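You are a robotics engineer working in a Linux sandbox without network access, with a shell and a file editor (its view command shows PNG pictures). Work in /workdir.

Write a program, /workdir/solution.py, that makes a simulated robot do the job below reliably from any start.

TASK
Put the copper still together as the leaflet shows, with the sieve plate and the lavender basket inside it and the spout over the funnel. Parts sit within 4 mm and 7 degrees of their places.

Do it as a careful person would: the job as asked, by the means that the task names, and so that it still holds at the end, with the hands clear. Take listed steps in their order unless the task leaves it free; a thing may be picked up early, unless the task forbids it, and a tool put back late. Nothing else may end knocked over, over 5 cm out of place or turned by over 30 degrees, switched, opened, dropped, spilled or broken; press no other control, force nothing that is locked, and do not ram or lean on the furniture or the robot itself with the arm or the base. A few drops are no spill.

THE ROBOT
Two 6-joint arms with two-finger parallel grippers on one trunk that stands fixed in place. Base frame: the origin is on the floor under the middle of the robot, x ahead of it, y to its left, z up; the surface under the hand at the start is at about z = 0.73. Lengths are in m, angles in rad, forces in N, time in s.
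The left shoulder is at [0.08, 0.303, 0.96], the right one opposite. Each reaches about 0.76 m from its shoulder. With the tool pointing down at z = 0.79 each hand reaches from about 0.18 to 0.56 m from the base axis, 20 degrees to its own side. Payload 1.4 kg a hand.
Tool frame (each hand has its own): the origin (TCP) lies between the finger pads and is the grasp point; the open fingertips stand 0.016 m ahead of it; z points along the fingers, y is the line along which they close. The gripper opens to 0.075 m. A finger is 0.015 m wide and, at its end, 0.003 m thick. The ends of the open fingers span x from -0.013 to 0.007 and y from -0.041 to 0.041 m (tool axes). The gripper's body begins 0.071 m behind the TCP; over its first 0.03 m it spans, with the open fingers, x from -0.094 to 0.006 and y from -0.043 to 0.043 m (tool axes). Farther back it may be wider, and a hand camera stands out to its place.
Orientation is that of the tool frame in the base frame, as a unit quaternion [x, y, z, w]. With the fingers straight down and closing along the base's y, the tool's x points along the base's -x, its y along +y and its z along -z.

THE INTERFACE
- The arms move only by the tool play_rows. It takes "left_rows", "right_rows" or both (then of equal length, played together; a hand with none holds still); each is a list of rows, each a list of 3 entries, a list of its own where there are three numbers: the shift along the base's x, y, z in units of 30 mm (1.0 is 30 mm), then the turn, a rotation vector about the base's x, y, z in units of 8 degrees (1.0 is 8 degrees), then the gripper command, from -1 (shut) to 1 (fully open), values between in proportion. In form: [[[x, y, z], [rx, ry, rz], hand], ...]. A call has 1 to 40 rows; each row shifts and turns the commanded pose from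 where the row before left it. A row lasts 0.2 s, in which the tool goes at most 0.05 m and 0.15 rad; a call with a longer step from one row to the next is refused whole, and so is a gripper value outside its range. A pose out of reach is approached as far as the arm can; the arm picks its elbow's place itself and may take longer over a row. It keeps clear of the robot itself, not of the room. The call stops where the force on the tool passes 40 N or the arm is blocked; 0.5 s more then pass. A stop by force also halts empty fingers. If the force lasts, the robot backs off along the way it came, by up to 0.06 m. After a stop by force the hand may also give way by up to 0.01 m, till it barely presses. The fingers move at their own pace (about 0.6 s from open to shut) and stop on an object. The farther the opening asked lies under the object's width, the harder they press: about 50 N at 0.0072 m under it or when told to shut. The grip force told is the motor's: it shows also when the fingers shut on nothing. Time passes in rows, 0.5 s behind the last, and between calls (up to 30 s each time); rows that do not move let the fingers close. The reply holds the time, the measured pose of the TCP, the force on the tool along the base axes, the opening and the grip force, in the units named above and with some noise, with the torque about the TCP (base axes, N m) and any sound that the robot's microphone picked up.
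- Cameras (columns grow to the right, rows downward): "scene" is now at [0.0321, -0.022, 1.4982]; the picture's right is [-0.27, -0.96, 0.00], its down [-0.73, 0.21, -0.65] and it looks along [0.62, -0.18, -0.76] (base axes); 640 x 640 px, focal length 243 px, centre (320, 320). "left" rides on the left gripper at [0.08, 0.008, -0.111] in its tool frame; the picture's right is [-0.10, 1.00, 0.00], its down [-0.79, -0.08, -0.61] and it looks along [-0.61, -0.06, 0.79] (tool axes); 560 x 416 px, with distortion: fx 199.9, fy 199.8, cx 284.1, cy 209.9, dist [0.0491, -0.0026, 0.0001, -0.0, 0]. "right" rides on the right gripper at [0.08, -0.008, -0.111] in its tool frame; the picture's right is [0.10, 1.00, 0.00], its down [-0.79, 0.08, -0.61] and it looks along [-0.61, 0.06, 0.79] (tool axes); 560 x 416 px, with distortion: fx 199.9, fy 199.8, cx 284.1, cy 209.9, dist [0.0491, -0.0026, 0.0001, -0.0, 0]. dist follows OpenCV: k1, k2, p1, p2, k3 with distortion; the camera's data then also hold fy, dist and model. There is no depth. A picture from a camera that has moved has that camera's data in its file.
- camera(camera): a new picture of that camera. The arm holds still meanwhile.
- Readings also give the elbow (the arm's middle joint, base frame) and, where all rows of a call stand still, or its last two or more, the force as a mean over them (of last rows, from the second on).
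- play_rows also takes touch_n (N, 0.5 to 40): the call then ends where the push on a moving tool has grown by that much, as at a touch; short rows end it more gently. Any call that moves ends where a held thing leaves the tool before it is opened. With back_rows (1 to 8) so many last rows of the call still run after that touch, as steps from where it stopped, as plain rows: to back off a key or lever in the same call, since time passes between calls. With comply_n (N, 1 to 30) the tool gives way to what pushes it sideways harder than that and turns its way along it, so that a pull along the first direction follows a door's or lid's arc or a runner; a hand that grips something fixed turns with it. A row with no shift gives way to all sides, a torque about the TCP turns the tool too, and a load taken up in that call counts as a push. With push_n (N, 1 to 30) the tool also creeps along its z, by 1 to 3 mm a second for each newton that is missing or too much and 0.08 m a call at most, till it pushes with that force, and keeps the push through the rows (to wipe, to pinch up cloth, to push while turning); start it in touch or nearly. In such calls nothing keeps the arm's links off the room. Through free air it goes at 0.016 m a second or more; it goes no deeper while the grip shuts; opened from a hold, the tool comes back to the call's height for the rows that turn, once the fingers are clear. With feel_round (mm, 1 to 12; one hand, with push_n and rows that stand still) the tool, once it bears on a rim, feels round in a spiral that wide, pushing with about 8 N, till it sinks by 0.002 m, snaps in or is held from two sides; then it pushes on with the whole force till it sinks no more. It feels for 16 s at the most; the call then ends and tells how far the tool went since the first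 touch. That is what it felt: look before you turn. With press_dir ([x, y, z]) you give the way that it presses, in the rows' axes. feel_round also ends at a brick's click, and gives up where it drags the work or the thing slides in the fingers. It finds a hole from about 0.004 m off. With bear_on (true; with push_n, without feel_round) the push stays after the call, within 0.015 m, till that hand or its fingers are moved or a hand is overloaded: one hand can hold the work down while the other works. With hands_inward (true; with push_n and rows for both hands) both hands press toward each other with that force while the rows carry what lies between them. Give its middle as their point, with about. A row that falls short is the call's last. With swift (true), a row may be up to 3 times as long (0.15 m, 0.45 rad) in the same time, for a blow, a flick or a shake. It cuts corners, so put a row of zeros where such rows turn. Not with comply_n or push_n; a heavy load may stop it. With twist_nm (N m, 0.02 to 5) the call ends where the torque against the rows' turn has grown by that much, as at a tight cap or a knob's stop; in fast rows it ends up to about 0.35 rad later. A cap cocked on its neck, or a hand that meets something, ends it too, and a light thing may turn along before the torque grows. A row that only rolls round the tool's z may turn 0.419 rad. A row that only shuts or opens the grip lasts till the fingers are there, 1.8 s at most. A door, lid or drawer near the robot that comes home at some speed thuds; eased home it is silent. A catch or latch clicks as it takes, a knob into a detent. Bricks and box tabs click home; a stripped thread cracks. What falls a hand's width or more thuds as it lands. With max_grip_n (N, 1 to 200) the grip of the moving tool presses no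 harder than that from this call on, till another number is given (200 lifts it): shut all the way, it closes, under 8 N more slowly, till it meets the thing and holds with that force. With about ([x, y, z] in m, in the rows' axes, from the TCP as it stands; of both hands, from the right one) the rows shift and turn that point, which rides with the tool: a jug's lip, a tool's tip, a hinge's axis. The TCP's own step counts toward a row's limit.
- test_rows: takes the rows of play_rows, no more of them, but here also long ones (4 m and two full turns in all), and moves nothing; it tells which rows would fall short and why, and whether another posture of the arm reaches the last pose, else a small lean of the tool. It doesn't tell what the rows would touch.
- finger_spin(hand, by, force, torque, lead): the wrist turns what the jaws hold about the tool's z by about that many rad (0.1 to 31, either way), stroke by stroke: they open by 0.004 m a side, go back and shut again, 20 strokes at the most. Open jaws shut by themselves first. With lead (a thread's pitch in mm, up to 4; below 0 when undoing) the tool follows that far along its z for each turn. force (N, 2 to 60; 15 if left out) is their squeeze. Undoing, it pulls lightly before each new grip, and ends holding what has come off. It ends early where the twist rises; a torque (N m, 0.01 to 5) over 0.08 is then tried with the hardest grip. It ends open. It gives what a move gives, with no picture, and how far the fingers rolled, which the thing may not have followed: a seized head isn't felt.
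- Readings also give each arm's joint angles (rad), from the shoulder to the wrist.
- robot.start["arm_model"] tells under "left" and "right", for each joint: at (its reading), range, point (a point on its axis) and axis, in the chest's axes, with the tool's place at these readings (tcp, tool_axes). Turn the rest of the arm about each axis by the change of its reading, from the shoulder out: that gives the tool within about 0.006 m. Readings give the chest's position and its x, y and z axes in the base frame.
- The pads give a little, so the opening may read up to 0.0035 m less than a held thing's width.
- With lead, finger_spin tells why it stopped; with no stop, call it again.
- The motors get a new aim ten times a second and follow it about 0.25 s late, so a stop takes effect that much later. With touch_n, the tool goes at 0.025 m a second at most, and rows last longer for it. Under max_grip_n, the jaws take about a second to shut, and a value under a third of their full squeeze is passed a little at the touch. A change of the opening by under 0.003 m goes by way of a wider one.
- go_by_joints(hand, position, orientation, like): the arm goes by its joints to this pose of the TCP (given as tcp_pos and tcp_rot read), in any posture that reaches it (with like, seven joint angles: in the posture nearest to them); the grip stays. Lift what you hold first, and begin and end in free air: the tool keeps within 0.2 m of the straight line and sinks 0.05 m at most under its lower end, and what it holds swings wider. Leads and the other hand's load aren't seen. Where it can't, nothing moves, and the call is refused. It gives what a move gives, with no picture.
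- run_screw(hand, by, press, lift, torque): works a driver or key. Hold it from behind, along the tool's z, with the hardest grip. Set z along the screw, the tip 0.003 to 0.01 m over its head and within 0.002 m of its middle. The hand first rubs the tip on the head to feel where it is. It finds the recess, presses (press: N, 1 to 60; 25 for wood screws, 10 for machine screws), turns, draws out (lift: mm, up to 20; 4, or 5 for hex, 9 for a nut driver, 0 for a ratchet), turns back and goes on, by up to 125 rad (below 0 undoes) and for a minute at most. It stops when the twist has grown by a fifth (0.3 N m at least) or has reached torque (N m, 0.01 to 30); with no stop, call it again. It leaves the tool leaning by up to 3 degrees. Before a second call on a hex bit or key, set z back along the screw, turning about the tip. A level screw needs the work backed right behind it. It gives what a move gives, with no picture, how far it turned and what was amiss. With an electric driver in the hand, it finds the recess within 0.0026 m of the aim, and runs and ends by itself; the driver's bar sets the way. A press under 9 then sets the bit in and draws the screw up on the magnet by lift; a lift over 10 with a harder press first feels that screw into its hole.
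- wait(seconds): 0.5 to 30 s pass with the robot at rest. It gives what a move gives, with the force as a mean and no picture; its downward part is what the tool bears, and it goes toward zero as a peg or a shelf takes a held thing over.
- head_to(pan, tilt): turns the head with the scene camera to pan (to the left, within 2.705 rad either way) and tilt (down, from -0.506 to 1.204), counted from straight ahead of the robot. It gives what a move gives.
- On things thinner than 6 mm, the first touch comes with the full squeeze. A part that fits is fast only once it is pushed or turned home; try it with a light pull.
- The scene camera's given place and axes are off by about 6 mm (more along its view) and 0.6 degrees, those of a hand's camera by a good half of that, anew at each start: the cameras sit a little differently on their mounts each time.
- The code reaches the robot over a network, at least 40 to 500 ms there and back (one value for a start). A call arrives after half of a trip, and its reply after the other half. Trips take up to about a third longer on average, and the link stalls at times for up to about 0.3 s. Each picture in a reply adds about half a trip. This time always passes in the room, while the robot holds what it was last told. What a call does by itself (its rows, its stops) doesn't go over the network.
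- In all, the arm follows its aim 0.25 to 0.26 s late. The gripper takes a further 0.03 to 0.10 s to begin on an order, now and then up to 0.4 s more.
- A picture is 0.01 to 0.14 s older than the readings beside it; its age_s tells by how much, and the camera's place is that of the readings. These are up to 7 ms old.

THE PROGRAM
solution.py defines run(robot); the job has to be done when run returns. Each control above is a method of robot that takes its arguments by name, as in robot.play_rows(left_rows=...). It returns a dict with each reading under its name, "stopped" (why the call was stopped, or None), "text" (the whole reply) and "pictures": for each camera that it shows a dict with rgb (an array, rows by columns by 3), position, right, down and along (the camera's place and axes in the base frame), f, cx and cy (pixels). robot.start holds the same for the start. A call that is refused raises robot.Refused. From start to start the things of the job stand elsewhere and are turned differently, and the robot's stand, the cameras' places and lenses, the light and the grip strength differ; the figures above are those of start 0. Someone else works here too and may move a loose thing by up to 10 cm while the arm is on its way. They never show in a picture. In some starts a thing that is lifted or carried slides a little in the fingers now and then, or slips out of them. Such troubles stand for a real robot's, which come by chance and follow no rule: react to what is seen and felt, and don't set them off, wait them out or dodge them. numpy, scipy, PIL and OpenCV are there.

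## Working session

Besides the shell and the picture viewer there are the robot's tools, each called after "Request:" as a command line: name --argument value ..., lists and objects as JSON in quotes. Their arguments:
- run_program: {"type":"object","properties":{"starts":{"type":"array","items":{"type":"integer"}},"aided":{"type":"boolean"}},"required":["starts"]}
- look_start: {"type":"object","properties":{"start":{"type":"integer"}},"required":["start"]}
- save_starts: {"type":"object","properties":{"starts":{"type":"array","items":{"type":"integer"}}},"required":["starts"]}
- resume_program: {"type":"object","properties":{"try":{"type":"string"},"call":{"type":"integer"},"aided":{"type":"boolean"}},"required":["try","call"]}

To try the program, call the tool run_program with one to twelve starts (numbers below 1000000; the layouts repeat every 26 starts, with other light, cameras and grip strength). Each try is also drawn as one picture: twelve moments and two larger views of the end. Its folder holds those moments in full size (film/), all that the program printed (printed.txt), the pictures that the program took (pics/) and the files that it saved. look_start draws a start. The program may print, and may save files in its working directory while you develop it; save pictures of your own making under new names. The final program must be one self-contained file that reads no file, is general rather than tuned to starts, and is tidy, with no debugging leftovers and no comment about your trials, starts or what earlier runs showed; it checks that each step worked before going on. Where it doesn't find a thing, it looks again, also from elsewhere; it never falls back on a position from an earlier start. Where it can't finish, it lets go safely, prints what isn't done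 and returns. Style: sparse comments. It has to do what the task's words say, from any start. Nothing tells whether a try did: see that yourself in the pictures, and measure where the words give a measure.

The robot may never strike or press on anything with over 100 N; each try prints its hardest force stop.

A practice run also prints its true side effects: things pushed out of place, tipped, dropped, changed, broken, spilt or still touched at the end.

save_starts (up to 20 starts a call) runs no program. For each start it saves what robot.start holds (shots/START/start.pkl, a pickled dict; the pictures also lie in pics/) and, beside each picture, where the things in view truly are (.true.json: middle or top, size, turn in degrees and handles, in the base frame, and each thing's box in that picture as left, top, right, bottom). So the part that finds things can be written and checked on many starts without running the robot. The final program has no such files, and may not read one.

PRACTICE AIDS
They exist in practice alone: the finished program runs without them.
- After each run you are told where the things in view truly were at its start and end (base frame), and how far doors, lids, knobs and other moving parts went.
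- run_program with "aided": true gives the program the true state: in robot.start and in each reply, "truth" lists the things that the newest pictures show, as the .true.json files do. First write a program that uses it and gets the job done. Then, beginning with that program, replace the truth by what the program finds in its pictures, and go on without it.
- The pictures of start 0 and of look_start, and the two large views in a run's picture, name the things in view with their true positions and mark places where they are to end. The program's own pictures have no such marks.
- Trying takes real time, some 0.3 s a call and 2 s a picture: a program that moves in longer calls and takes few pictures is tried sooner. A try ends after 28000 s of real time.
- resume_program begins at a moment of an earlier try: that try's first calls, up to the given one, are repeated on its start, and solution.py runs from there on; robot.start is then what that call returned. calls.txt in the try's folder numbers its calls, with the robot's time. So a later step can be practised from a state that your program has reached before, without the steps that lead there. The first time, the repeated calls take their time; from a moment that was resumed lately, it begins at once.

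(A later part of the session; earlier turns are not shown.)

Request:
run_program --starts '[95,96,97,98,99,100,102,103,104,105]'

```text
start 95: the program ran to its end; ended at 2130 s after 671 calls; force stops 0; side effects: st pot on the floor; picture: runs/037_start95/film.png
truly, at the start (base frame, m): still base middle [0.479, -0.04, 0.741], turned 1.0 degrees; spirit burner middle [0.508, 0.105, 0.746], turned -103.0 degrees; stove ring middle [0.463, 0.41, 0.754], turned -108.0 degrees; copper boiler middle [0.653, 0.411, 0.765], turned -103.0 degrees; sieve plate middle [0.481, 0.166, 0.755], turned -122.0 degrees; copper column middle [0.326, 0.115, 0.756], turned -155.0 degrees; lavender basket middle [0.3, 0.277, 0.744], turned 55.0 degrees; onion helmet middle [0.581, 0.077, 0.758], turned 169.0 degrees; square pillar middle [0.38, -0.24, 0.773], turned -90.0 degrees; blue receiving flask middle [0.353, -0.451, 0.754], turned 161.0 degrees; porcelain funnel middle [0.623, -0.154, 0.745], turned 166.0 degrees; cooling bucket middle [0.457, -0.273, 0.781], turned 115.0 degrees; cooling coil middle [0.455, -0.448, 0.769], turned 88.0 degrees; swan neck middle [0.597, -0.31, 0.782], turned -90.0 degrees; thermometer middle [0.403, -0.16, 0.745], turned -136.0 degrees; boiler board middle [0.485, 0.26, 0.736], turned -90.0 degrees
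truly, at the end (base frame, m): still base middle [0.48, -0.04, 0.741], turned 1.0 degrees; spirit burner middle [0.394, -0.043, 0.762], turned 56.0 degrees; stove ring middle [0.395, -0.043, 0.77], turned -167.0 degrees; sieve plate middle [0.481, 0.166, 0.755], turned -122.0 degrees; copper column middle [0.326, 0.115, 0.756], turned -155.0 degrees; lavender basket middle [0.3, 0.277, 0.744], turned 55.0 degrees; onion helmet middle [0.581, 0.077, 0.758], turned 169.0 degrees; square pillar middle [0.515, -0.039, 0.773], turned -89.0 degrees; blue receiving flask middle [0.578, -0.038, 0.764], turned -122.0 degrees; porcelain funnel middle [0.579, -0.038, 0.791], turned -169.0 degrees; cooling bucket middle [0.533, -0.039, 0.837], turned 1.0 degrees; cooling coil middle [0.455, -0.448, 0.769], turned 88.0 degrees; swan neck middle [0.597, -0.31, 0.782], turned -90.0 degrees; thermometer middle [0.403, -0.16, 0.745], turned -136.0 degrees; boiler board middle [0.485, 0.26, 0.736], turned -90.0 degrees; cooler board middle [0.485, -0.31, 0.766], turned -90.0 degrees
Setback: the left arm was stopped: stopped in row 10 (left hand): the held thing left the tool; the commanded pose is now the measured one
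Setback: the boiler slipped out of the fingers
Setback: not found: boiler
Setback: not found: boiler
Setback: not found: boiler
Setback: not found: boiler
Setback: not found: boiler
Setback: not found: boiler
Setback: not found: boiler
Setback: not found: boiler
Setback: not found: boiler
Setback: not found: boiler
Setback: not found: boiler
Setback: not found: boiler
Not done, these are not in place: boiler, coil, sieve, column, basket, helmet, swan, thermometer

start 96: the program ran to its end; ended at 1136 s after 698 calls; force stops 0; side effects: none; picture: runs/037_start96/film.png
truly, at the start (base frame, m): still base middle [0.483, -0.204, 0.741], turned -87.0 degrees; spirit burner middle [0.467, 0.005, 0.757], turned -166.0 degrees; stove ring middle [0.533, 0.212, 0.754], turned -142.0 degrees; copper boiler middle [0.577, 0.112, 0.773], turned -90.0 degrees; sieve plate middle [0.48, 0.129, 0.755], turned 146.0 degrees; copper column middle [0.685, -0.129, 0.756], turned -67.0 degrees; lavender basket middle [0.489, 0.064, 0.761], turned 24.0 degrees; onion helmet middle [0.326, -0.204, 0.758], turned -94.0 degrees; square pillar middle [0.38, -0.44, 0.773], turned -90.0 degrees; blue receiving flask middle [0.632, -0.361, 0.754], turned 90.0 degrees; porcelain funnel middle [0.325, -0.323, 0.745], turned 118.0 degrees; cooling bucket middle [0.478, -0.658, 0.77], turned -128.0 degrees; cooling coil middle [0.487, -0.422, 0.785], turned -99.0 degrees; swan neck middle [0.597, -0.509, 0.782], turned -90.0 degrees; thermometer middle [0.33, -0.515, 0.745], turned -120.0 degrees; cooler board middle [0.485, -0.51, 0.766], turned -90.0 degrees
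truly, at the end (base frame, m): still base middle [0.484, -0.204, 0.741], turned -87.0 degrees; spirit burner middle [0.479, -0.119, 0.762], turned 40.0 degrees; stove ring middle [0.48, -0.12, 0.77], turned -171.0 degrees; copper boiler middle [0.481, -0.12, 0.823], turned -120.0 degrees; sieve plate middle [0.481, -0.121, 0.855], turned 133.0 degrees; copper column middle [0.481, -0.119, 0.876], turned -55.0 degrees; onion helmet middle [0.48, -0.12, 0.922], turned -87.0 degrees; square pillar middle [0.485, -0.239, 0.773], turned -87.0 degrees; blue receiving flask middle [0.488, -0.301, 0.764], turned 98.0 degrees; porcelain funnel middle [0.487, -0.301, 0.791], turned 112.0 degrees; cooling bucket middle [0.486, -0.257, 0.837], turned -87.0 degrees; cooling coil middle [0.486, -0.238, 0.855], turned -86.0 degrees; swan neck middle [0.484, -0.178, 0.93], turned -87.0 degrees; thermometer middle [0.481, -0.118, 0.977], turned -102.0 degrees; cooler board middle [0.485, -0.51, 0.766], turned -90.0 degrees
Setback: the right arm was stopped: stopped in row 10 (right hand): the held thing left the tool; the commanded pose is now the measured one
Setback: the flask slipped out of the fingers
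The still is assembled.

start 97: the program ran to its end; ended at 1373 s after 786 calls; force stops 0; side effects: none; picture: runs/037_start97/film.png
truly, at the start (base frame, m): still base middle [0.462, -0.18, 0.741], turned -93.0 degrees; spirit burner middle [0.276, 0.168, 0.745], turned 88.0 degrees; stove ring middle [0.457, 0.147, 0.766], turned 17.0 degrees; copper boiler middle [0.656, 0.211, 0.765], turned 31.0 degrees; sieve plate middle [0.32, 0.244, 0.743], turned 176.0 degrees; copper column middle [0.626, -0.053, 0.756], turned 107.0 degrees; lavender basket middle [0.59, -0.17, 0.749], turned 162.0 degrees; onion helmet middle [0.546, 0.053, 0.766], turned -87.0 degrees; square pillar middle [0.33, -0.39, 0.773], turned -90.0 degrees; blue receiving flask middle [0.631, -0.373, 0.747], turned -103.0 degrees; porcelain funnel middle [0.335, -0.289, 0.745], turned 141.0 degrees; cooling bucket middle [0.313, -0.605, 0.765], turned 11.0 degrees; cooling coil middle [0.345, -0.206, 0.769], turned 49.0 degrees; swan neck middle [0.547, -0.46, 0.782], turned -90.0 degrees; thermometer middle [0.282, -0.471, 0.745], turned -172.0 degrees; boiler board middle [0.452, 0.101, 0.736], turned -87.0 degrees
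truly, at the end (base frame, m): still base middle [0.462, -0.18, 0.741], turned -93.0 degrees; spirit burner middle [0.466, -0.095, 0.762], turned -169.0 degrees; stove ring middle [0.466, -0.095, 0.77], turned -14.0 degrees; copper boiler middle [0.467, -0.095, 0.823], turned 3.0 degrees; copper column middle [0.467, -0.094, 0.876], turned 90.0 degrees; lavender basket middle [0.468, -0.094, 0.893], turned 143.0 degrees; onion helmet middle [0.468, -0.094, 0.922], turned -86.0 degrees; square pillar middle [0.461, -0.214, 0.773], turned -93.0 degrees; blue receiving flask middle [0.458, -0.277, 0.764], turned 110.0 degrees; porcelain funnel middle [0.458, -0.277, 0.791], turned 116.0 degrees; cooling bucket middle [0.46, -0.232, 0.837], turned -93.0 degrees; cooling coil middle [0.462, -0.214, 0.855], turned 46.0 degrees; swan neck middle [0.464, -0.153, 0.93], turned -92.0 degrees; thermometer middle [0.467, -0.093, 0.977], turned -151.0 degrees; cooler board middle [0.435, -0.46, 0.766], turned -90.0 degrees; boiler board middle [0.45, 0.1, 0.736], turned -88.0 degrees
Setback: the right arm was stopped: stopped in row 8 (right hand): the held thing left the tool; the commanded pose is now the measured one
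Setback: the flask slipped out of the fingers
Setback: the flask slipped out of the fingers
Setback: the flask is not where it was
The still is assembled.

start 98: the program ran to its end; ended at 1217 s after 601 calls; force stops 0; side effects: none; picture: runs/037_start98/film.png
truly, at the start (base frame, m): still base middle [0.469, -0.219, 0.741], turned -80.0 degrees; spirit burner middle [0.479, 0.006, 0.754], turned 6.0 degrees; stove ring middle [0.599, 0.206, 0.754], turned 151.0 degrees; copper boiler middle [0.577, 0.112, 0.773], turned -90.0 degrees; sieve plate middle [0.342, -0.009, 0.755], turned 90.0 degrees; copper column middle [0.508, 0.237, 0.756], turned -84.0 degrees; lavender basket middle [0.621, -0.136, 0.749], turned 61.0 degrees; onion helmet middle [0.387, 0.242, 0.758], turned 25.0 degrees; square pillar middle [0.374, -0.437, 0.773], turned -91.0 degrees; blue receiving flask middle [0.349, -0.221, 0.754], turned -162.0 degrees; porcelain funnel middle [0.326, -0.296, 0.745], turned -146.0 degrees; cooling bucket middle [0.436, -0.669, 0.765], turned -73.0 degrees; cooling coil middle [0.444, -0.472, 0.785], turned -179.0 degrees; swan neck middle [0.59, -0.509, 0.782], turned -91.0 degrees; thermometer middle [0.622, -0.356, 0.745], turned -44.0 degrees; cooler board middle [0.478, -0.508, 0.766], turned -91.0 degrees
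truly, at the end (base frame, m): still base middle [0.469, -0.218, 0.741], turned -80.0 degrees; spirit burner middle [0.454, -0.135, 0.762], turned -62.0 degrees; stove ring middle [0.455, -0.135, 0.77], turned 111.0 degrees; copper boiler middle [0.455, -0.136, 0.823], turned -126.0 degrees; copper column middle [0.456, -0.136, 0.876], turned -120.0 degrees; onion helmet middle [0.456, -0.135, 0.922], turned -11.0 degrees; square pillar middle [0.475, -0.253, 0.773], turned -80.0 degrees; blue receiving flask middle [0.486, -0.315, 0.764], turned -175.0 degrees; porcelain funnel middle [0.486, -0.314, 0.791], turned -152.0 degrees; cooling bucket middle [0.479, -0.271, 0.837], turned -81.0 degrees; cooling coil middle [0.476, -0.252, 0.855], turned -139.0 degrees; swan neck middle [0.466, -0.193, 0.93], turned -80.0 degrees; thermometer middle [0.456, -0.134, 0.977], turned -21.0 degrees; cooler board middle [0.478, -0.509, 0.766], turned -91.0 degrees
The still is assembled.

start 99: the program ran to its end; ended at 1526 s after 931 calls; force stops 0; side effects: none; picture: runs/037_start99/film.png
truly, at the start (base frame, m): still base middle [0.488, 0.043, 0.741], turned -88.0 degrees; spirit burner middle [0.333, 0.194, 0.746], turned 164.0 degrees; stove ring middle [0.302, 0.327, 0.766], turned -20.0 degrees; copper boiler middle [0.553, 0.484, 0.765], turned -145.0 degrees; sieve plate middle [0.287, 0.436, 0.743], turned 42.0 degrees; copper column middle [0.43, 0.258, 0.764], turned -90.0 degrees; lavender basket middle [0.362, 0.11, 0.749], turned -165.0 degrees; onion helmet middle [0.448, 0.498, 0.758], turned 152.0 degrees; square pillar middle [0.33, -0.19, 0.773], turned -90.0 degrees; blue receiving flask middle [0.598, -0.308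, 0.754], turned -125.0 degrees; porcelain funnel middle [0.301, -0.413, 0.745], turned 166.0 degrees; cooling bucket middle [0.45, -0.341, 0.781], turned -19.0 degrees; cooling coil middle [0.443, -0.216, 0.785], turned 159.0 degrees; swan neck middle [0.547, -0.259, 0.782], turned -90.0 degrees; thermometer middle [0.308, -0.019, 0.745], turned 159.0 degrees; boiler board middle [0.435, 0.31, 0.736], turned -90.0 degrees
truly, at the end (base frame, m): still base middle [0.488, 0.043, 0.741], turned -88.0 degrees; spirit burner middle [0.485, 0.129, 0.762], turned -160.0 degrees; stove ring middle [0.485, 0.128, 0.77], turned -41.0 degrees; copper boiler middle [0.485, 0.128, 0.823], turned 179.0 degrees; copper column middle [0.486, 0.128, 0.876], turned -111.0 degrees; onion helmet middle [0.487, 0.129, 0.922], turned 102.0 degrees; square pillar middle [0.49, 0.009, 0.773], turned -88.0 degrees; blue receiving flask middle [0.492, -0.053, 0.764], turned -84.0 degrees; porcelain funnel middle [0.492, -0.054, 0.791], turned -111.0 degrees; cooling bucket middle [0.472, 0.008, 0.837], turned -178.0 degrees; cooling coil middle [0.49, 0.01, 0.855], turned 179.0 degrees; swan neck middle [0.489, 0.069, 0.93], turned -88.0 degrees; thermometer middle [0.488, 0.129, 0.977], turned -177.0 degrees; boiler board middle [0.435, 0.31, 0.736], turned -90.0 degrees; cooler board middle [0.435, -0.26, 0.766], turned -90.0 degrees
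Setback: the burner slipped out of the fingers
Setback: the burner slipped out of the fingers
The still is assembled.

start 100: the program ran to its end; ended at 1114 s after 691 calls; force stops 0; side effects: none; picture: runs/037_start100/film.png
truly, at the start (base frame, m): still base middle [0.455, 0.007, 0.741], turned -87.0 degrees; spirit burner middle [0.287, 0.073, 0.746], turned 25.0 degrees; stove ring middle [0.41, 0.336, 0.766], turned -87.0 degrees; copper boiler middle [0.527, 0.362, 0.773], turned -90.0 degrees; sieve plate middle [0.349, 0.111, 0.743], turned 139.0 degrees; copper column middle [0.321, 0.183, 0.756], turned -112.0 degrees; lavender basket middle [0.399, 0.428, 0.754], turned 73.0 degrees; onion helmet middle [0.292, 0.469, 0.758], turned -78.0 degrees; square pillar middle [0.33, -0.19, 0.773], turned -90.0 degrees; blue receiving flask middle [0.382, -0.403, 0.747], turned -179.0 degrees; porcelain funnel middle [0.311, -0.071, 0.745], turned 95.0 degrees; cooling bucket middle [0.469, -0.31, 0.781], turned -1.0 degrees; cooling coil middle [0.571, 0.059, 0.769], turned 25.0 degrees; swan neck middle [0.547, -0.26, 0.782], turned -90.0 degrees; thermometer middle [0.608, -0.201, 0.745], turned 97.0 degrees; cooler board middle [0.435, -0.26, 0.766], turned -90.0 degrees
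truly, at the end (base frame, m): still base middle [0.455, 0.007, 0.741], turned -87.0 degrees; spirit burner middle [0.451, 0.092, 0.762], turned 104.0 degrees; stove ring middle [0.452, 0.092, 0.77], turned -114.0 degrees; copper boiler middle [0.451, 0.091, 0.823], turned -137.0 degrees; copper column middle [0.452, 0.09, 0.876], turned -109.0 degrees; onion helmet middle [0.452, 0.091, 0.922], turned -150.0 degrees; square pillar middle [0.457, -0.028, 0.773], turned -87.0 degrees; blue receiving flask middle [0.46, -0.09, 0.764], turned 3.0 degrees; porcelain funnel middle [0.46, -0.09, 0.791], turned 74.0 degrees; cooling bucket middle [0.458, -0.046, 0.837], turned -87.0 degrees; cooling coil middle [0.458, -0.029, 0.855], turned 26.0 degrees; swan neck middle [0.455, 0.032, 0.93], turned -87.0 degrees; thermometer middle [0.451, 0.091, 0.977], turned 146.0 degrees; boiler board middle [0.435, 0.31, 0.736], turned -90.0 degrees; cooler board middle [0.435, -0.26, 0.766], turned -90.0 degrees
Setback: the right arm was stopped: stopped in row 11 (right hand): the held thing left the tool; the commanded pose is now the measured one
Setback: the bucket slipped out of the fingers
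The still is assembled.

start 102: the program ran to its end; ended at 1247 s after 696 calls; force stops 0; side effects: none; picture: runs/037_start102/film.png
truly, at the start (base frame, m): still base middle [0.419, 0.021, 0.741], turned -93.0 degrees; spirit burner middle [0.329, 0.289, 0.758], turned -15.0 degrees; stove ring middle [0.417, 0.23, 0.766], turned 72.0 degrees; copper boiler middle [0.477, 0.362, 0.773], turned -90.0 degrees; sieve plate middle [0.452, 0.443, 0.743], turned -69.0 degrees; copper column middle [0.544, 0.088, 0.756], turned 61.0 degrees; lavender basket middle [0.262, 0.436, 0.749], turned 6.0 degrees; onion helmet middle [0.679, 0.388, 0.758], turned 47.0 degrees; square pillar middle [0.267, -0.211, 0.773], turned -83.0 degrees; blue receiving flask middle [0.524, -0.067, 0.754], turned 78.0 degrees; porcelain funnel middle [0.258, -0.066, 0.745], turned 140.0 degrees; cooling bucket middle [0.391, -0.372, 0.781], turned -104.0 degrees; cooling coil middle [0.38, -0.228, 0.785], turned 47.0 degrees; swan neck middle [0.491, -0.252, 0.782], turned -83.0 degrees; thermometer middle [0.469, -0.365, 0.745], turned 45.0 degrees; cooler board middle [0.38, -0.267, 0.766], turned -83.0 degrees
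truly, at the end (base frame, m): still base middle [0.419, 0.021, 0.741], turned -93.0 degrees; spirit burner middle [0.424, 0.105, 0.762], turned -10.0 degrees; stove ring middle [0.424, 0.107, 0.77], turned 61.0 degrees; copper boiler middle [0.424, 0.106, 0.823], turned -129.0 degrees; copper column middle [0.425, 0.106, 0.876], turned 78.0 degrees; onion helmet middle [0.425, 0.106, 0.922], turned -20.0 degrees; square pillar middle [0.418, -0.013, 0.773], turned -93.0 degrees; blue receiving flask middle [0.414, -0.076, 0.764], turned 84.0 degrees; porcelain funnel middle [0.413, -0.076, 0.791], turned 114.0 degrees; cooling bucket middle [0.417, -0.031, 0.837], turned -94.0 degrees; cooling coil middle [0.417, -0.013, 0.855], turned 74.0 degrees; swan neck middle [0.421, 0.048, 0.93], turned -93.0 degrees; thermometer middle [0.426, 0.108, 0.977], turned 103.0 degrees; cooler board middle [0.38, -0.267, 0.766], turned -83.0 degrees; boiler board middle [0.385, 0.31, 0.736], turned -90.0 degrees
Setback: the helmet slipped out of the fingers
The still is assembled.

start 103: the program ran to its end; ended at 1228 s after 721 calls; force stops 0; side effects: none; picture: runs/037_start103/film.png
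truly, at the start (base frame, m): still base middle [0.421, -0.072, 0.741], turned -55.0 degrees; spirit burner middle [0.514, 0.23, 0.758], turned 8.0 degrees; stove ring middle [0.449, 0.339, 0.754], turned 160.0 degrees; copper boiler middle [0.65, 0.359, 0.765], turned -102.0 degrees; sieve plate middle [0.436, 0.233, 0.755], turned -73.0 degrees; copper column middle [0.441, 0.148, 0.764], turned -91.0 degrees; lavender basket middle [0.348, 0.352, 0.749], turned -7.0 degrees; onion helmet middle [0.538, 0.147, 0.766], turned -91.0 degrees; square pillar middle [0.33, -0.29, 0.773], turned -90.0 degrees; blue receiving flask middle [0.409, -0.389, 0.77], turned 101.0 degrees; porcelain funnel middle [0.297, -0.474, 0.745], turned 101.0 degrees; cooling bucket middle [0.498, -0.523, 0.751], turned 25.0 degrees; cooling coil middle [0.464, -0.292, 0.785], turned -179.0 degrees; swan neck middle [0.547, -0.36, 0.782], turned -90.0 degrees; thermometer middle [0.37, -0.493, 0.745], turned -4.0 degrees; boiler board middle [0.447, 0.2, 0.736], turned -91.0 degrees
truly, at the end (base frame, m): still base middle [0.421, -0.069, 0.741], turned -55.0 degrees; spirit burner middle [0.372, 0.001, 0.762], turned -39.0 degrees; stove ring middle [0.373, 0.001, 0.77], turned 120.0 degrees; copper boiler middle [0.374, 0.001, 0.823], turned -143.0 degrees; copper column middle [0.373, 0.0, 0.876], turned -116.0 degrees; onion helmet middle [0.372, 0.0, 0.922], turned -116.0 degrees; square pillar middle [0.441, -0.098, 0.773], turned -55.0 degrees; blue receiving flask middle [0.476, -0.149, 0.764], turned 135.0 degrees; porcelain funnel middle [0.476, -0.149, 0.791], turned -151.0 degrees; cooling bucket middle [0.452, -0.112, 0.837], turned -54.0 degrees; cooling coil middle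 [0.443, -0.097, 0.855], turned -154.0 degrees; swan neck middle [0.407, -0.047, 0.93], turned -54.0 degrees; thermometer middle [0.372, 0.001, 0.977], turned 98.0 degrees; cooler board middle [0.435, -0.36, 0.766], turned -90.0 degrees; boiler board middle [0.447, 0.2, 0.736], turned -91.0 degrees
The still is assembled.

start 104: the program ran to its end; ended at 978 s after 618 calls; force stops 0; side effects: none; picture: runs/037_start104/film.png
truly, at the start (base frame, m): still base middle [0.547, -0.224, 0.741], turned -90.0 degrees; spirit burner middle [0.412, -0.117, 0.746], turned -32.0 degrees; stove ring middle [0.446, 0.219, 0.754], turned -94.0 degrees; copper boiler middle [0.575, 0.1, 0.773], turned -95.0 degrees; sieve plate middle [0.398, -0.047, 0.751], turned 150.0 degrees; copper column middle [0.469, 0.005, 0.764], turned -95.0 degrees; lavender basket middle [0.371, -0.203, 0.749], turned -61.0 degrees; onion helmet middle [0.566, -0.004, 0.766], turned -95.0 degrees; square pillar middle [0.37, -0.443, 0.773], turned -87.0 degrees; blue receiving flask middle [0.343, -0.655, 0.754], turned -135.0 degrees; porcelain funnel middle [0.654, -0.379, 0.745], turned 126.0 degrees; cooling bucket middle [0.518, -0.496, 0.781], turned -166.0 degrees; cooling coil middle [0.465, -0.638, 0.769], turned 104.0 degrees; swan neck middle [0.591, -0.499, 0.782], turned -87.0 degrees; thermometer middle [0.348, -0.301, 0.745], turned -158.0 degrees; cooler board middle [0.479, -0.506, 0.766], turned -87.0 degrees
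truly, at the end (base frame, m): still base middle [0.548, -0.224, 0.741], turned -90.0 degrees; spirit burner middle [0.548, -0.139, 0.762], turned -159.0 degrees; stove ring middle [0.548, -0.138, 0.77], turned -146.0 degrees; copper boiler middle [0.547, -0.138, 0.823], turned -115.0 degrees; sieve plate middle [0.548, -0.138, 0.855], turned -115.0 degrees; copper column middle [0.548, -0.138, 0.876], turned -112.0 degrees; lavender basket middle [0.548, -0.138, 0.893], turned -45.0 degrees; onion helmet middle [0.547, -0.138, 0.922], turned -90.0 degrees; square pillar middle [0.548, -0.258, 0.773], turned -90.0 degrees; blue receiving flask middle [0.549, -0.32, 0.764], turned -89.0 degrees; porcelain funnel middle [0.55, -0.321, 0.791], turned 156.0 degrees; cooling bucket middle [0.549, -0.276, 0.837], turned -90.0 degrees; cooling coil middle [0.549, -0.258, 0.855], turned 162.0 degrees; swan neck middle [0.549, -0.197, 0.93], turned -89.0 degrees; thermometer middle [0.547, -0.137, 0.977], turned -82.0 degrees; cooler board middle [0.479, -0.506, 0.766], turned -86.0 degrees
The still is assembled.

start 105: the program ran to its end; ended at 1253 s after 686 calls; force stops 0; side effects: none; picture: runs/037_start105/film.png
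truly, at the start (base frame, m): still base middle [0.498, -0.313, 0.741], turned -91.0 degrees; spirit burner middle [0.45, 0.12, 0.746], turned 97.0 degrees; stove ring middle [0.53, 0.113, 0.754], turned 12.0 degrees; copper boiler middle [0.596, 0.015, 0.773], turned -90.0 degrees; sieve plate middle [0.417, 0.042, 0.755], turned 102.0 degrees; copper column middle [0.499, -0.089, 0.764], turned -90.0 degrees; lavender basket middle [0.381, 0.113, 0.749], turned 75.0 degrees; onion helmet middle [0.329, -0.217, 0.758], turned 23.0 degrees; square pillar middle [0.375, -0.556, 0.773], turned -92.0 degrees; blue receiving flask middle [0.487, -0.597, 0.77], turned -144.0 degrees; porcelain funnel middle [0.373, -0.616, 0.749], turned -92.0 degrees; cooling bucket middle [0.474, -0.706, 0.781], turned -69.0 degrees; cooling coil middle [0.378, -0.341, 0.769], turned 124.0 degrees; swan neck middle [0.589, -0.632, 0.782], turned -92.0 degrees; thermometer middle [0.382, -0.479, 0.745], turned 15.0 degrees; boiler board middle [0.504, -0.037, 0.736], turned -90.0 degrees
truly, at the end (base frame, m): still base middle [0.498, -0.313, 0.741], turned -91.0 degrees; spirit burner middle [0.499, -0.229, 0.762], turned -55.0 degrees; stove ring middle [0.501, -0.228, 0.77], turned -20.0 degrees; copper boiler middle [0.502, -0.227, 0.823], turned -110.0 degrees; sieve plate middle [0.503, -0.227, 0.855], turned 62.0 degrees; copper column middle [0.502, -0.228, 0.876], turned -99.0 degrees; lavender basket middle [0.503, -0.228, 0.893], turned 37.0 degrees; onion helmet middle [0.502, -0.228, 0.922], turned 15.0 degrees; square pillar middle [0.497, -0.348, 0.773], turned -91.0 degrees; blue receiving flask middle [0.496, -0.41, 0.764], turned -144.0 degrees; porcelain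 funnel middle [0.496, -0.41, 0.791], turned -62.0 degrees; cooling bucket middle [0.497, -0.366, 0.837], turned -92.0 degrees; cooling coil middle [0.498, -0.347, 0.855], turned 121.0 degrees; swan neck middle [0.5, -0.287, 0.93], turned -92.0 degrees; thermometer middle [0.502, -0.227, 0.977], turned 52.0 degrees
Setback: the flask is not where it was
The still is assembled.
```

```bash
cd /workdir/runs/037_start99; ls; ls pics | wc -l; cat printed.txt; head -c 1500 calls.txt
```

```text
calls.txt
film
film.png
pics
printed.txt
solution.py
474
Setback: the burner slipped out of the fingers
Setback: the burner slipped out of the fingers
The still is assembled.
1 2.8 s play_rows
2 5.3 s play_rows
3 6.5 s head_to
4 6.6 s camera
5 14.3 s play_rows
6 14.4 s camera
7 16.6 s play_rows
8 16.6 s camera
9 18.8 s play_rows
10 18.9 s camera
11 21.9 s play_rows
12 21.9 s camera
13 24.1 s play_rows
14 24.2 s camera
15 26.4 s play_rows
16 26.4 s camera
17 29.2 s play_rows
18 32.6 s play_rows
19 32.6 s camera
20 34.8 s play_rows
21 34.9 s camera
22 37.0 s play_rows
23 37.1 s camera
24 39.7 s play_rows
25 39.7 s camera
26 41.9 s play_rows
27 42.0 s camera
28 44.2 s play_rows
29 44.2 s camera
30 46.8 s play_rows
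31 46.9 s camera
32 49.1 s play_rows
33 49.1 s camera
34 51.3 s play_rows
35 51.4 s camera
36 54.6 s play_rows
37 54.6 s camera
38 88.6 s play_rows
39 88.6 s camera
40 91.1 s play_rows
41 91.1 s test_rows
42 91.2 s camera
43 93.3 s play_rows
44 94.7 s play_rows
45 96.0 s play_rows
46 96.1 s camera
47 97.8 s play_rows
48 100.8 s play_rows
49 103.0 s play_rows
50 103.0 s camera
51 107.7 s play_rows
52 107.7 s camera
53 108.2 s test_rows
54 109.5 s play_rows
55 109.6 s camera
56 111.2 s play_rows
57 112.5 s play_rows
58 113.9 s play_rows
59 115.3 s play_rows
60 115.3 s camera
61 116.9 s play_rows
62 118.3 s play_rows
63 119.6 s play_rows
64 121.0 s play_rows
65 122.4 s play_rows
66 123.7 s play_rows
67 123.8 s camera
68 125.2 s play_rows
69 127.0 s play_rows
70 129.2 s play_rows
71 129.3 s camera
72 134.8 s play_rows
73 134.8 s camera
74 143.2 s play_rows
75 143.2 s camera
76 146.8 s play_rows
77 146.8 s test_rows
78 146.8 s camera
79 148.6 s 
```

View /workdir/runs/037_start99/film.png

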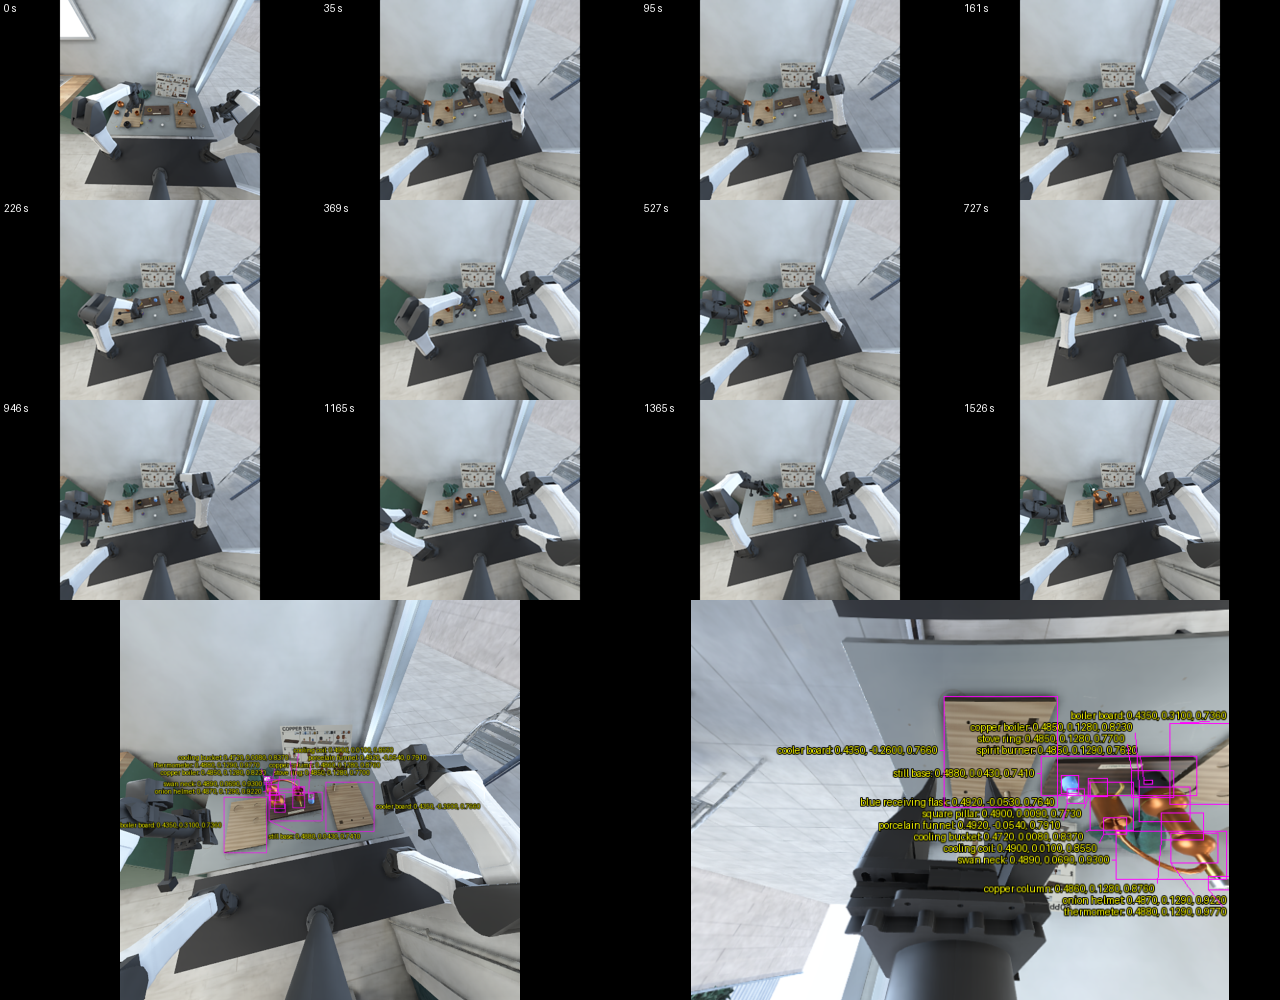

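View /workdir/runs/037_start95/film.png

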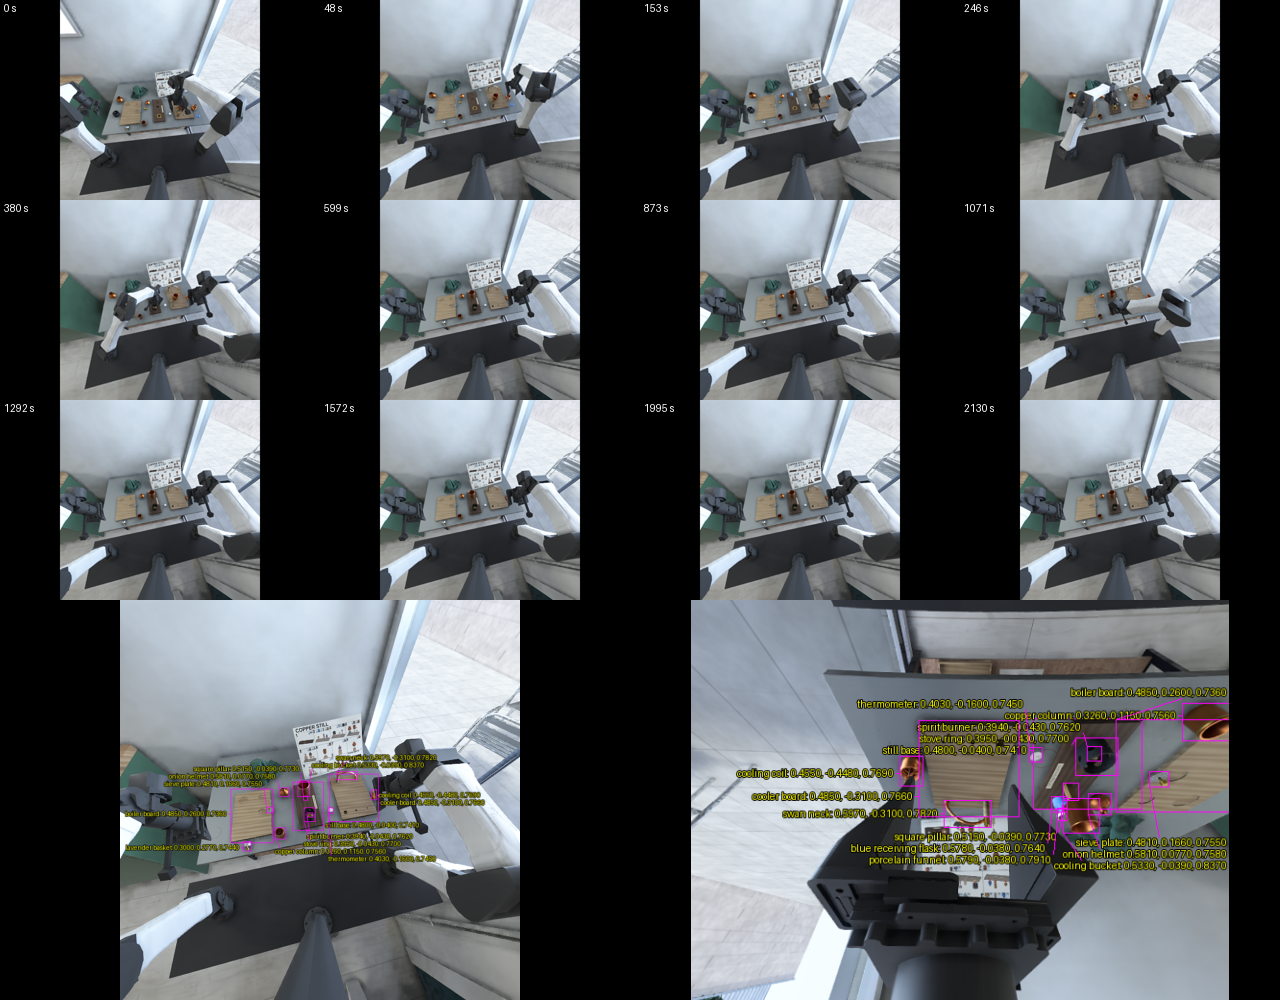

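```bash
cd /workdir/dev; export OMP_NUM_THREADS=1 OPENBLAS_NUM_THREADS=1; cat replay.py; (timeout 560 python replay.py 037_start99 330 > /tmp/rp99.out 2>&1 &) ; grep -n "yaw" ../src/*.py | wc -l; cat sheet.py
```

```text
"""replays the pictures of an unlogged run through the program, with ideal moves: replay.py run last_picture"""
from spy import *
import glob,json,sys,os
class Fake:
    class Refused(Exception): pass
    def __init__(s,run):
        s.files=sorted((f for f in glob.glob(f'/workdir/runs/{run}/pics/*.png') if '/000_' not in f),key=lambda f:int(f.split('/')[-1].split('_')[0]));s.k=0
        s.start=pickle.load(open('/workdir/runs/032_start78/start.pkl','rb'));s.start.pop('truth')
    def peek(s):
        f=s.files[s.k];p=json.load(open(f[:-3]+'json'));p['rgb']=cv2.imread(f)[...,::-1];n,c=f.split('/')[-1][:-4].split('_');return int(n),c,p
class Done(Exception): pass
class RRig(Rig):
    def __init__(s,robot,belief,b):
        s.b=b;super().__init__(robot,belief);s.w={h:OPEN for h in HANDS}
    def width(s,h): return s.w[h]
    def push(s,h): return 0
    def play(s,hand,poses,still=2,**o):
        if len(poses): s.belief.advance(hand,inverse(hand,poses[-1])[0])
        s.w[hand]=s.opening[hand] or s.b.want
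    def turn_head(s,*a): pass
    def shortfall(s,*a): s.text='';return 0
    def photo(s,camera):
        n,c,p=s.b.fake.peek();s.b.fake.k+=1;s.b.spy.n=n;s.b.spy.last={'pictures':{c:p}}
        if n>s.b.until or c!=camera: print('stop',n,c,camera);raise Done
        view=View(c,p)
        if c in HANDS:
            tool=view.told@inv(MOUNT[c]);d=difference(tool,s.pose(c))
            if norm(d[:3])>.02 or norm(d[3:])>.1: s.b.say('   diverges at',n,(d*([1e3]*3+[1/DEG]*3)).round())
            s.belief.advance(c,inverse(c,tool)[0])
        view.q,view.width=dict(s.belief.q),dict(s.w);s.b.shots.append((n,view));return view
class Replay(Dev):
    def __init__(s,run,until):
        s.fake=Fake(run);s.until=until;s.shots=[];super().__init__(s.fake);s.rig=RRig(s.fake,s.belief,s)
    def pick(s,name,grasp,plan): s.want=plan.width-.8*MM;super().pick(name,grasp,plan)
    def draw_in(s,*a): return 0
    def press(s,hand,T,point,mouth,push=0):
        n,c,p=s.fake.peek();q=s.belief.q[hand];s.belief.advance(hand,inverse(hand,View(c,p).told@inv(MOUNT[c]))[0]);gap=s.height(hand,T,point)
        if gap>5*MM: s.belief.advance(hand,q);gap=mouth
        return gap,1
    def note(s,tag,name,view=None,err=None):
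        if name in s.belief.pose: tag+=' [%s]'%' '.join('%.1f'%(x/DEG) for x in cross(Z,s.belief.world(name)[:3,2])[:2])
        if name in s.belief.holder: tag+=' g[%s]'%' '.join('%.1f'%x for x in np.r_[s.belief.pose[name][:3,3]*1e3,np.arctan2(s.belief.pose[name][0,2],-s.belief.pose[name][2,2])/DEG])
        super().note(tag,name,view,err)
if __name__=='__main__':
    d='/tmp/rp'+sys.argv[1][-2:];os.makedirs(d,exist_ok=True);os.chdir(d);os.system(f'rm -f {d}/*')
    b=Replay(sys.argv[1],int(sys.argv[2]))
    try: b.build()
    except Done: pass
17
import glob,cv2,numpy as np,sys
run,a,b=sys.argv[1],int(sys.argv[2]),int(sys.argv[3])
fs=sorted(glob.glob(f'/workdir/runs/{run}/pics/*.png'),key=lambda f:int(f.split('/')[-1].split('_')[0]))
fs=[f for f in fs if a<=int(f.split('/')[-1].split('_')[0])<=b]
if len(sys.argv)>4: fs=[f for f in fs if sys.argv[4] in f.split('/')[-1]]
print([f.split('/')[-1] for f in fs])
ims=[]
for f in fs[:12]:
    im=cv2.imread(f)
    if 'scene' in f: im=im[110:526,40:600].copy()
    cv2.putText(im,f.split('/')[-1],(5,20),0,0.7,(0,255,255),2); ims.append(im)
while len(ims)%3: ims.append(0*ims[0])
cv2.imwrite('/workdir/pics/a.png',np.vstack([np.hstack(ims[i:i+3]) for i in range(0,len(ims),3)]))
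```

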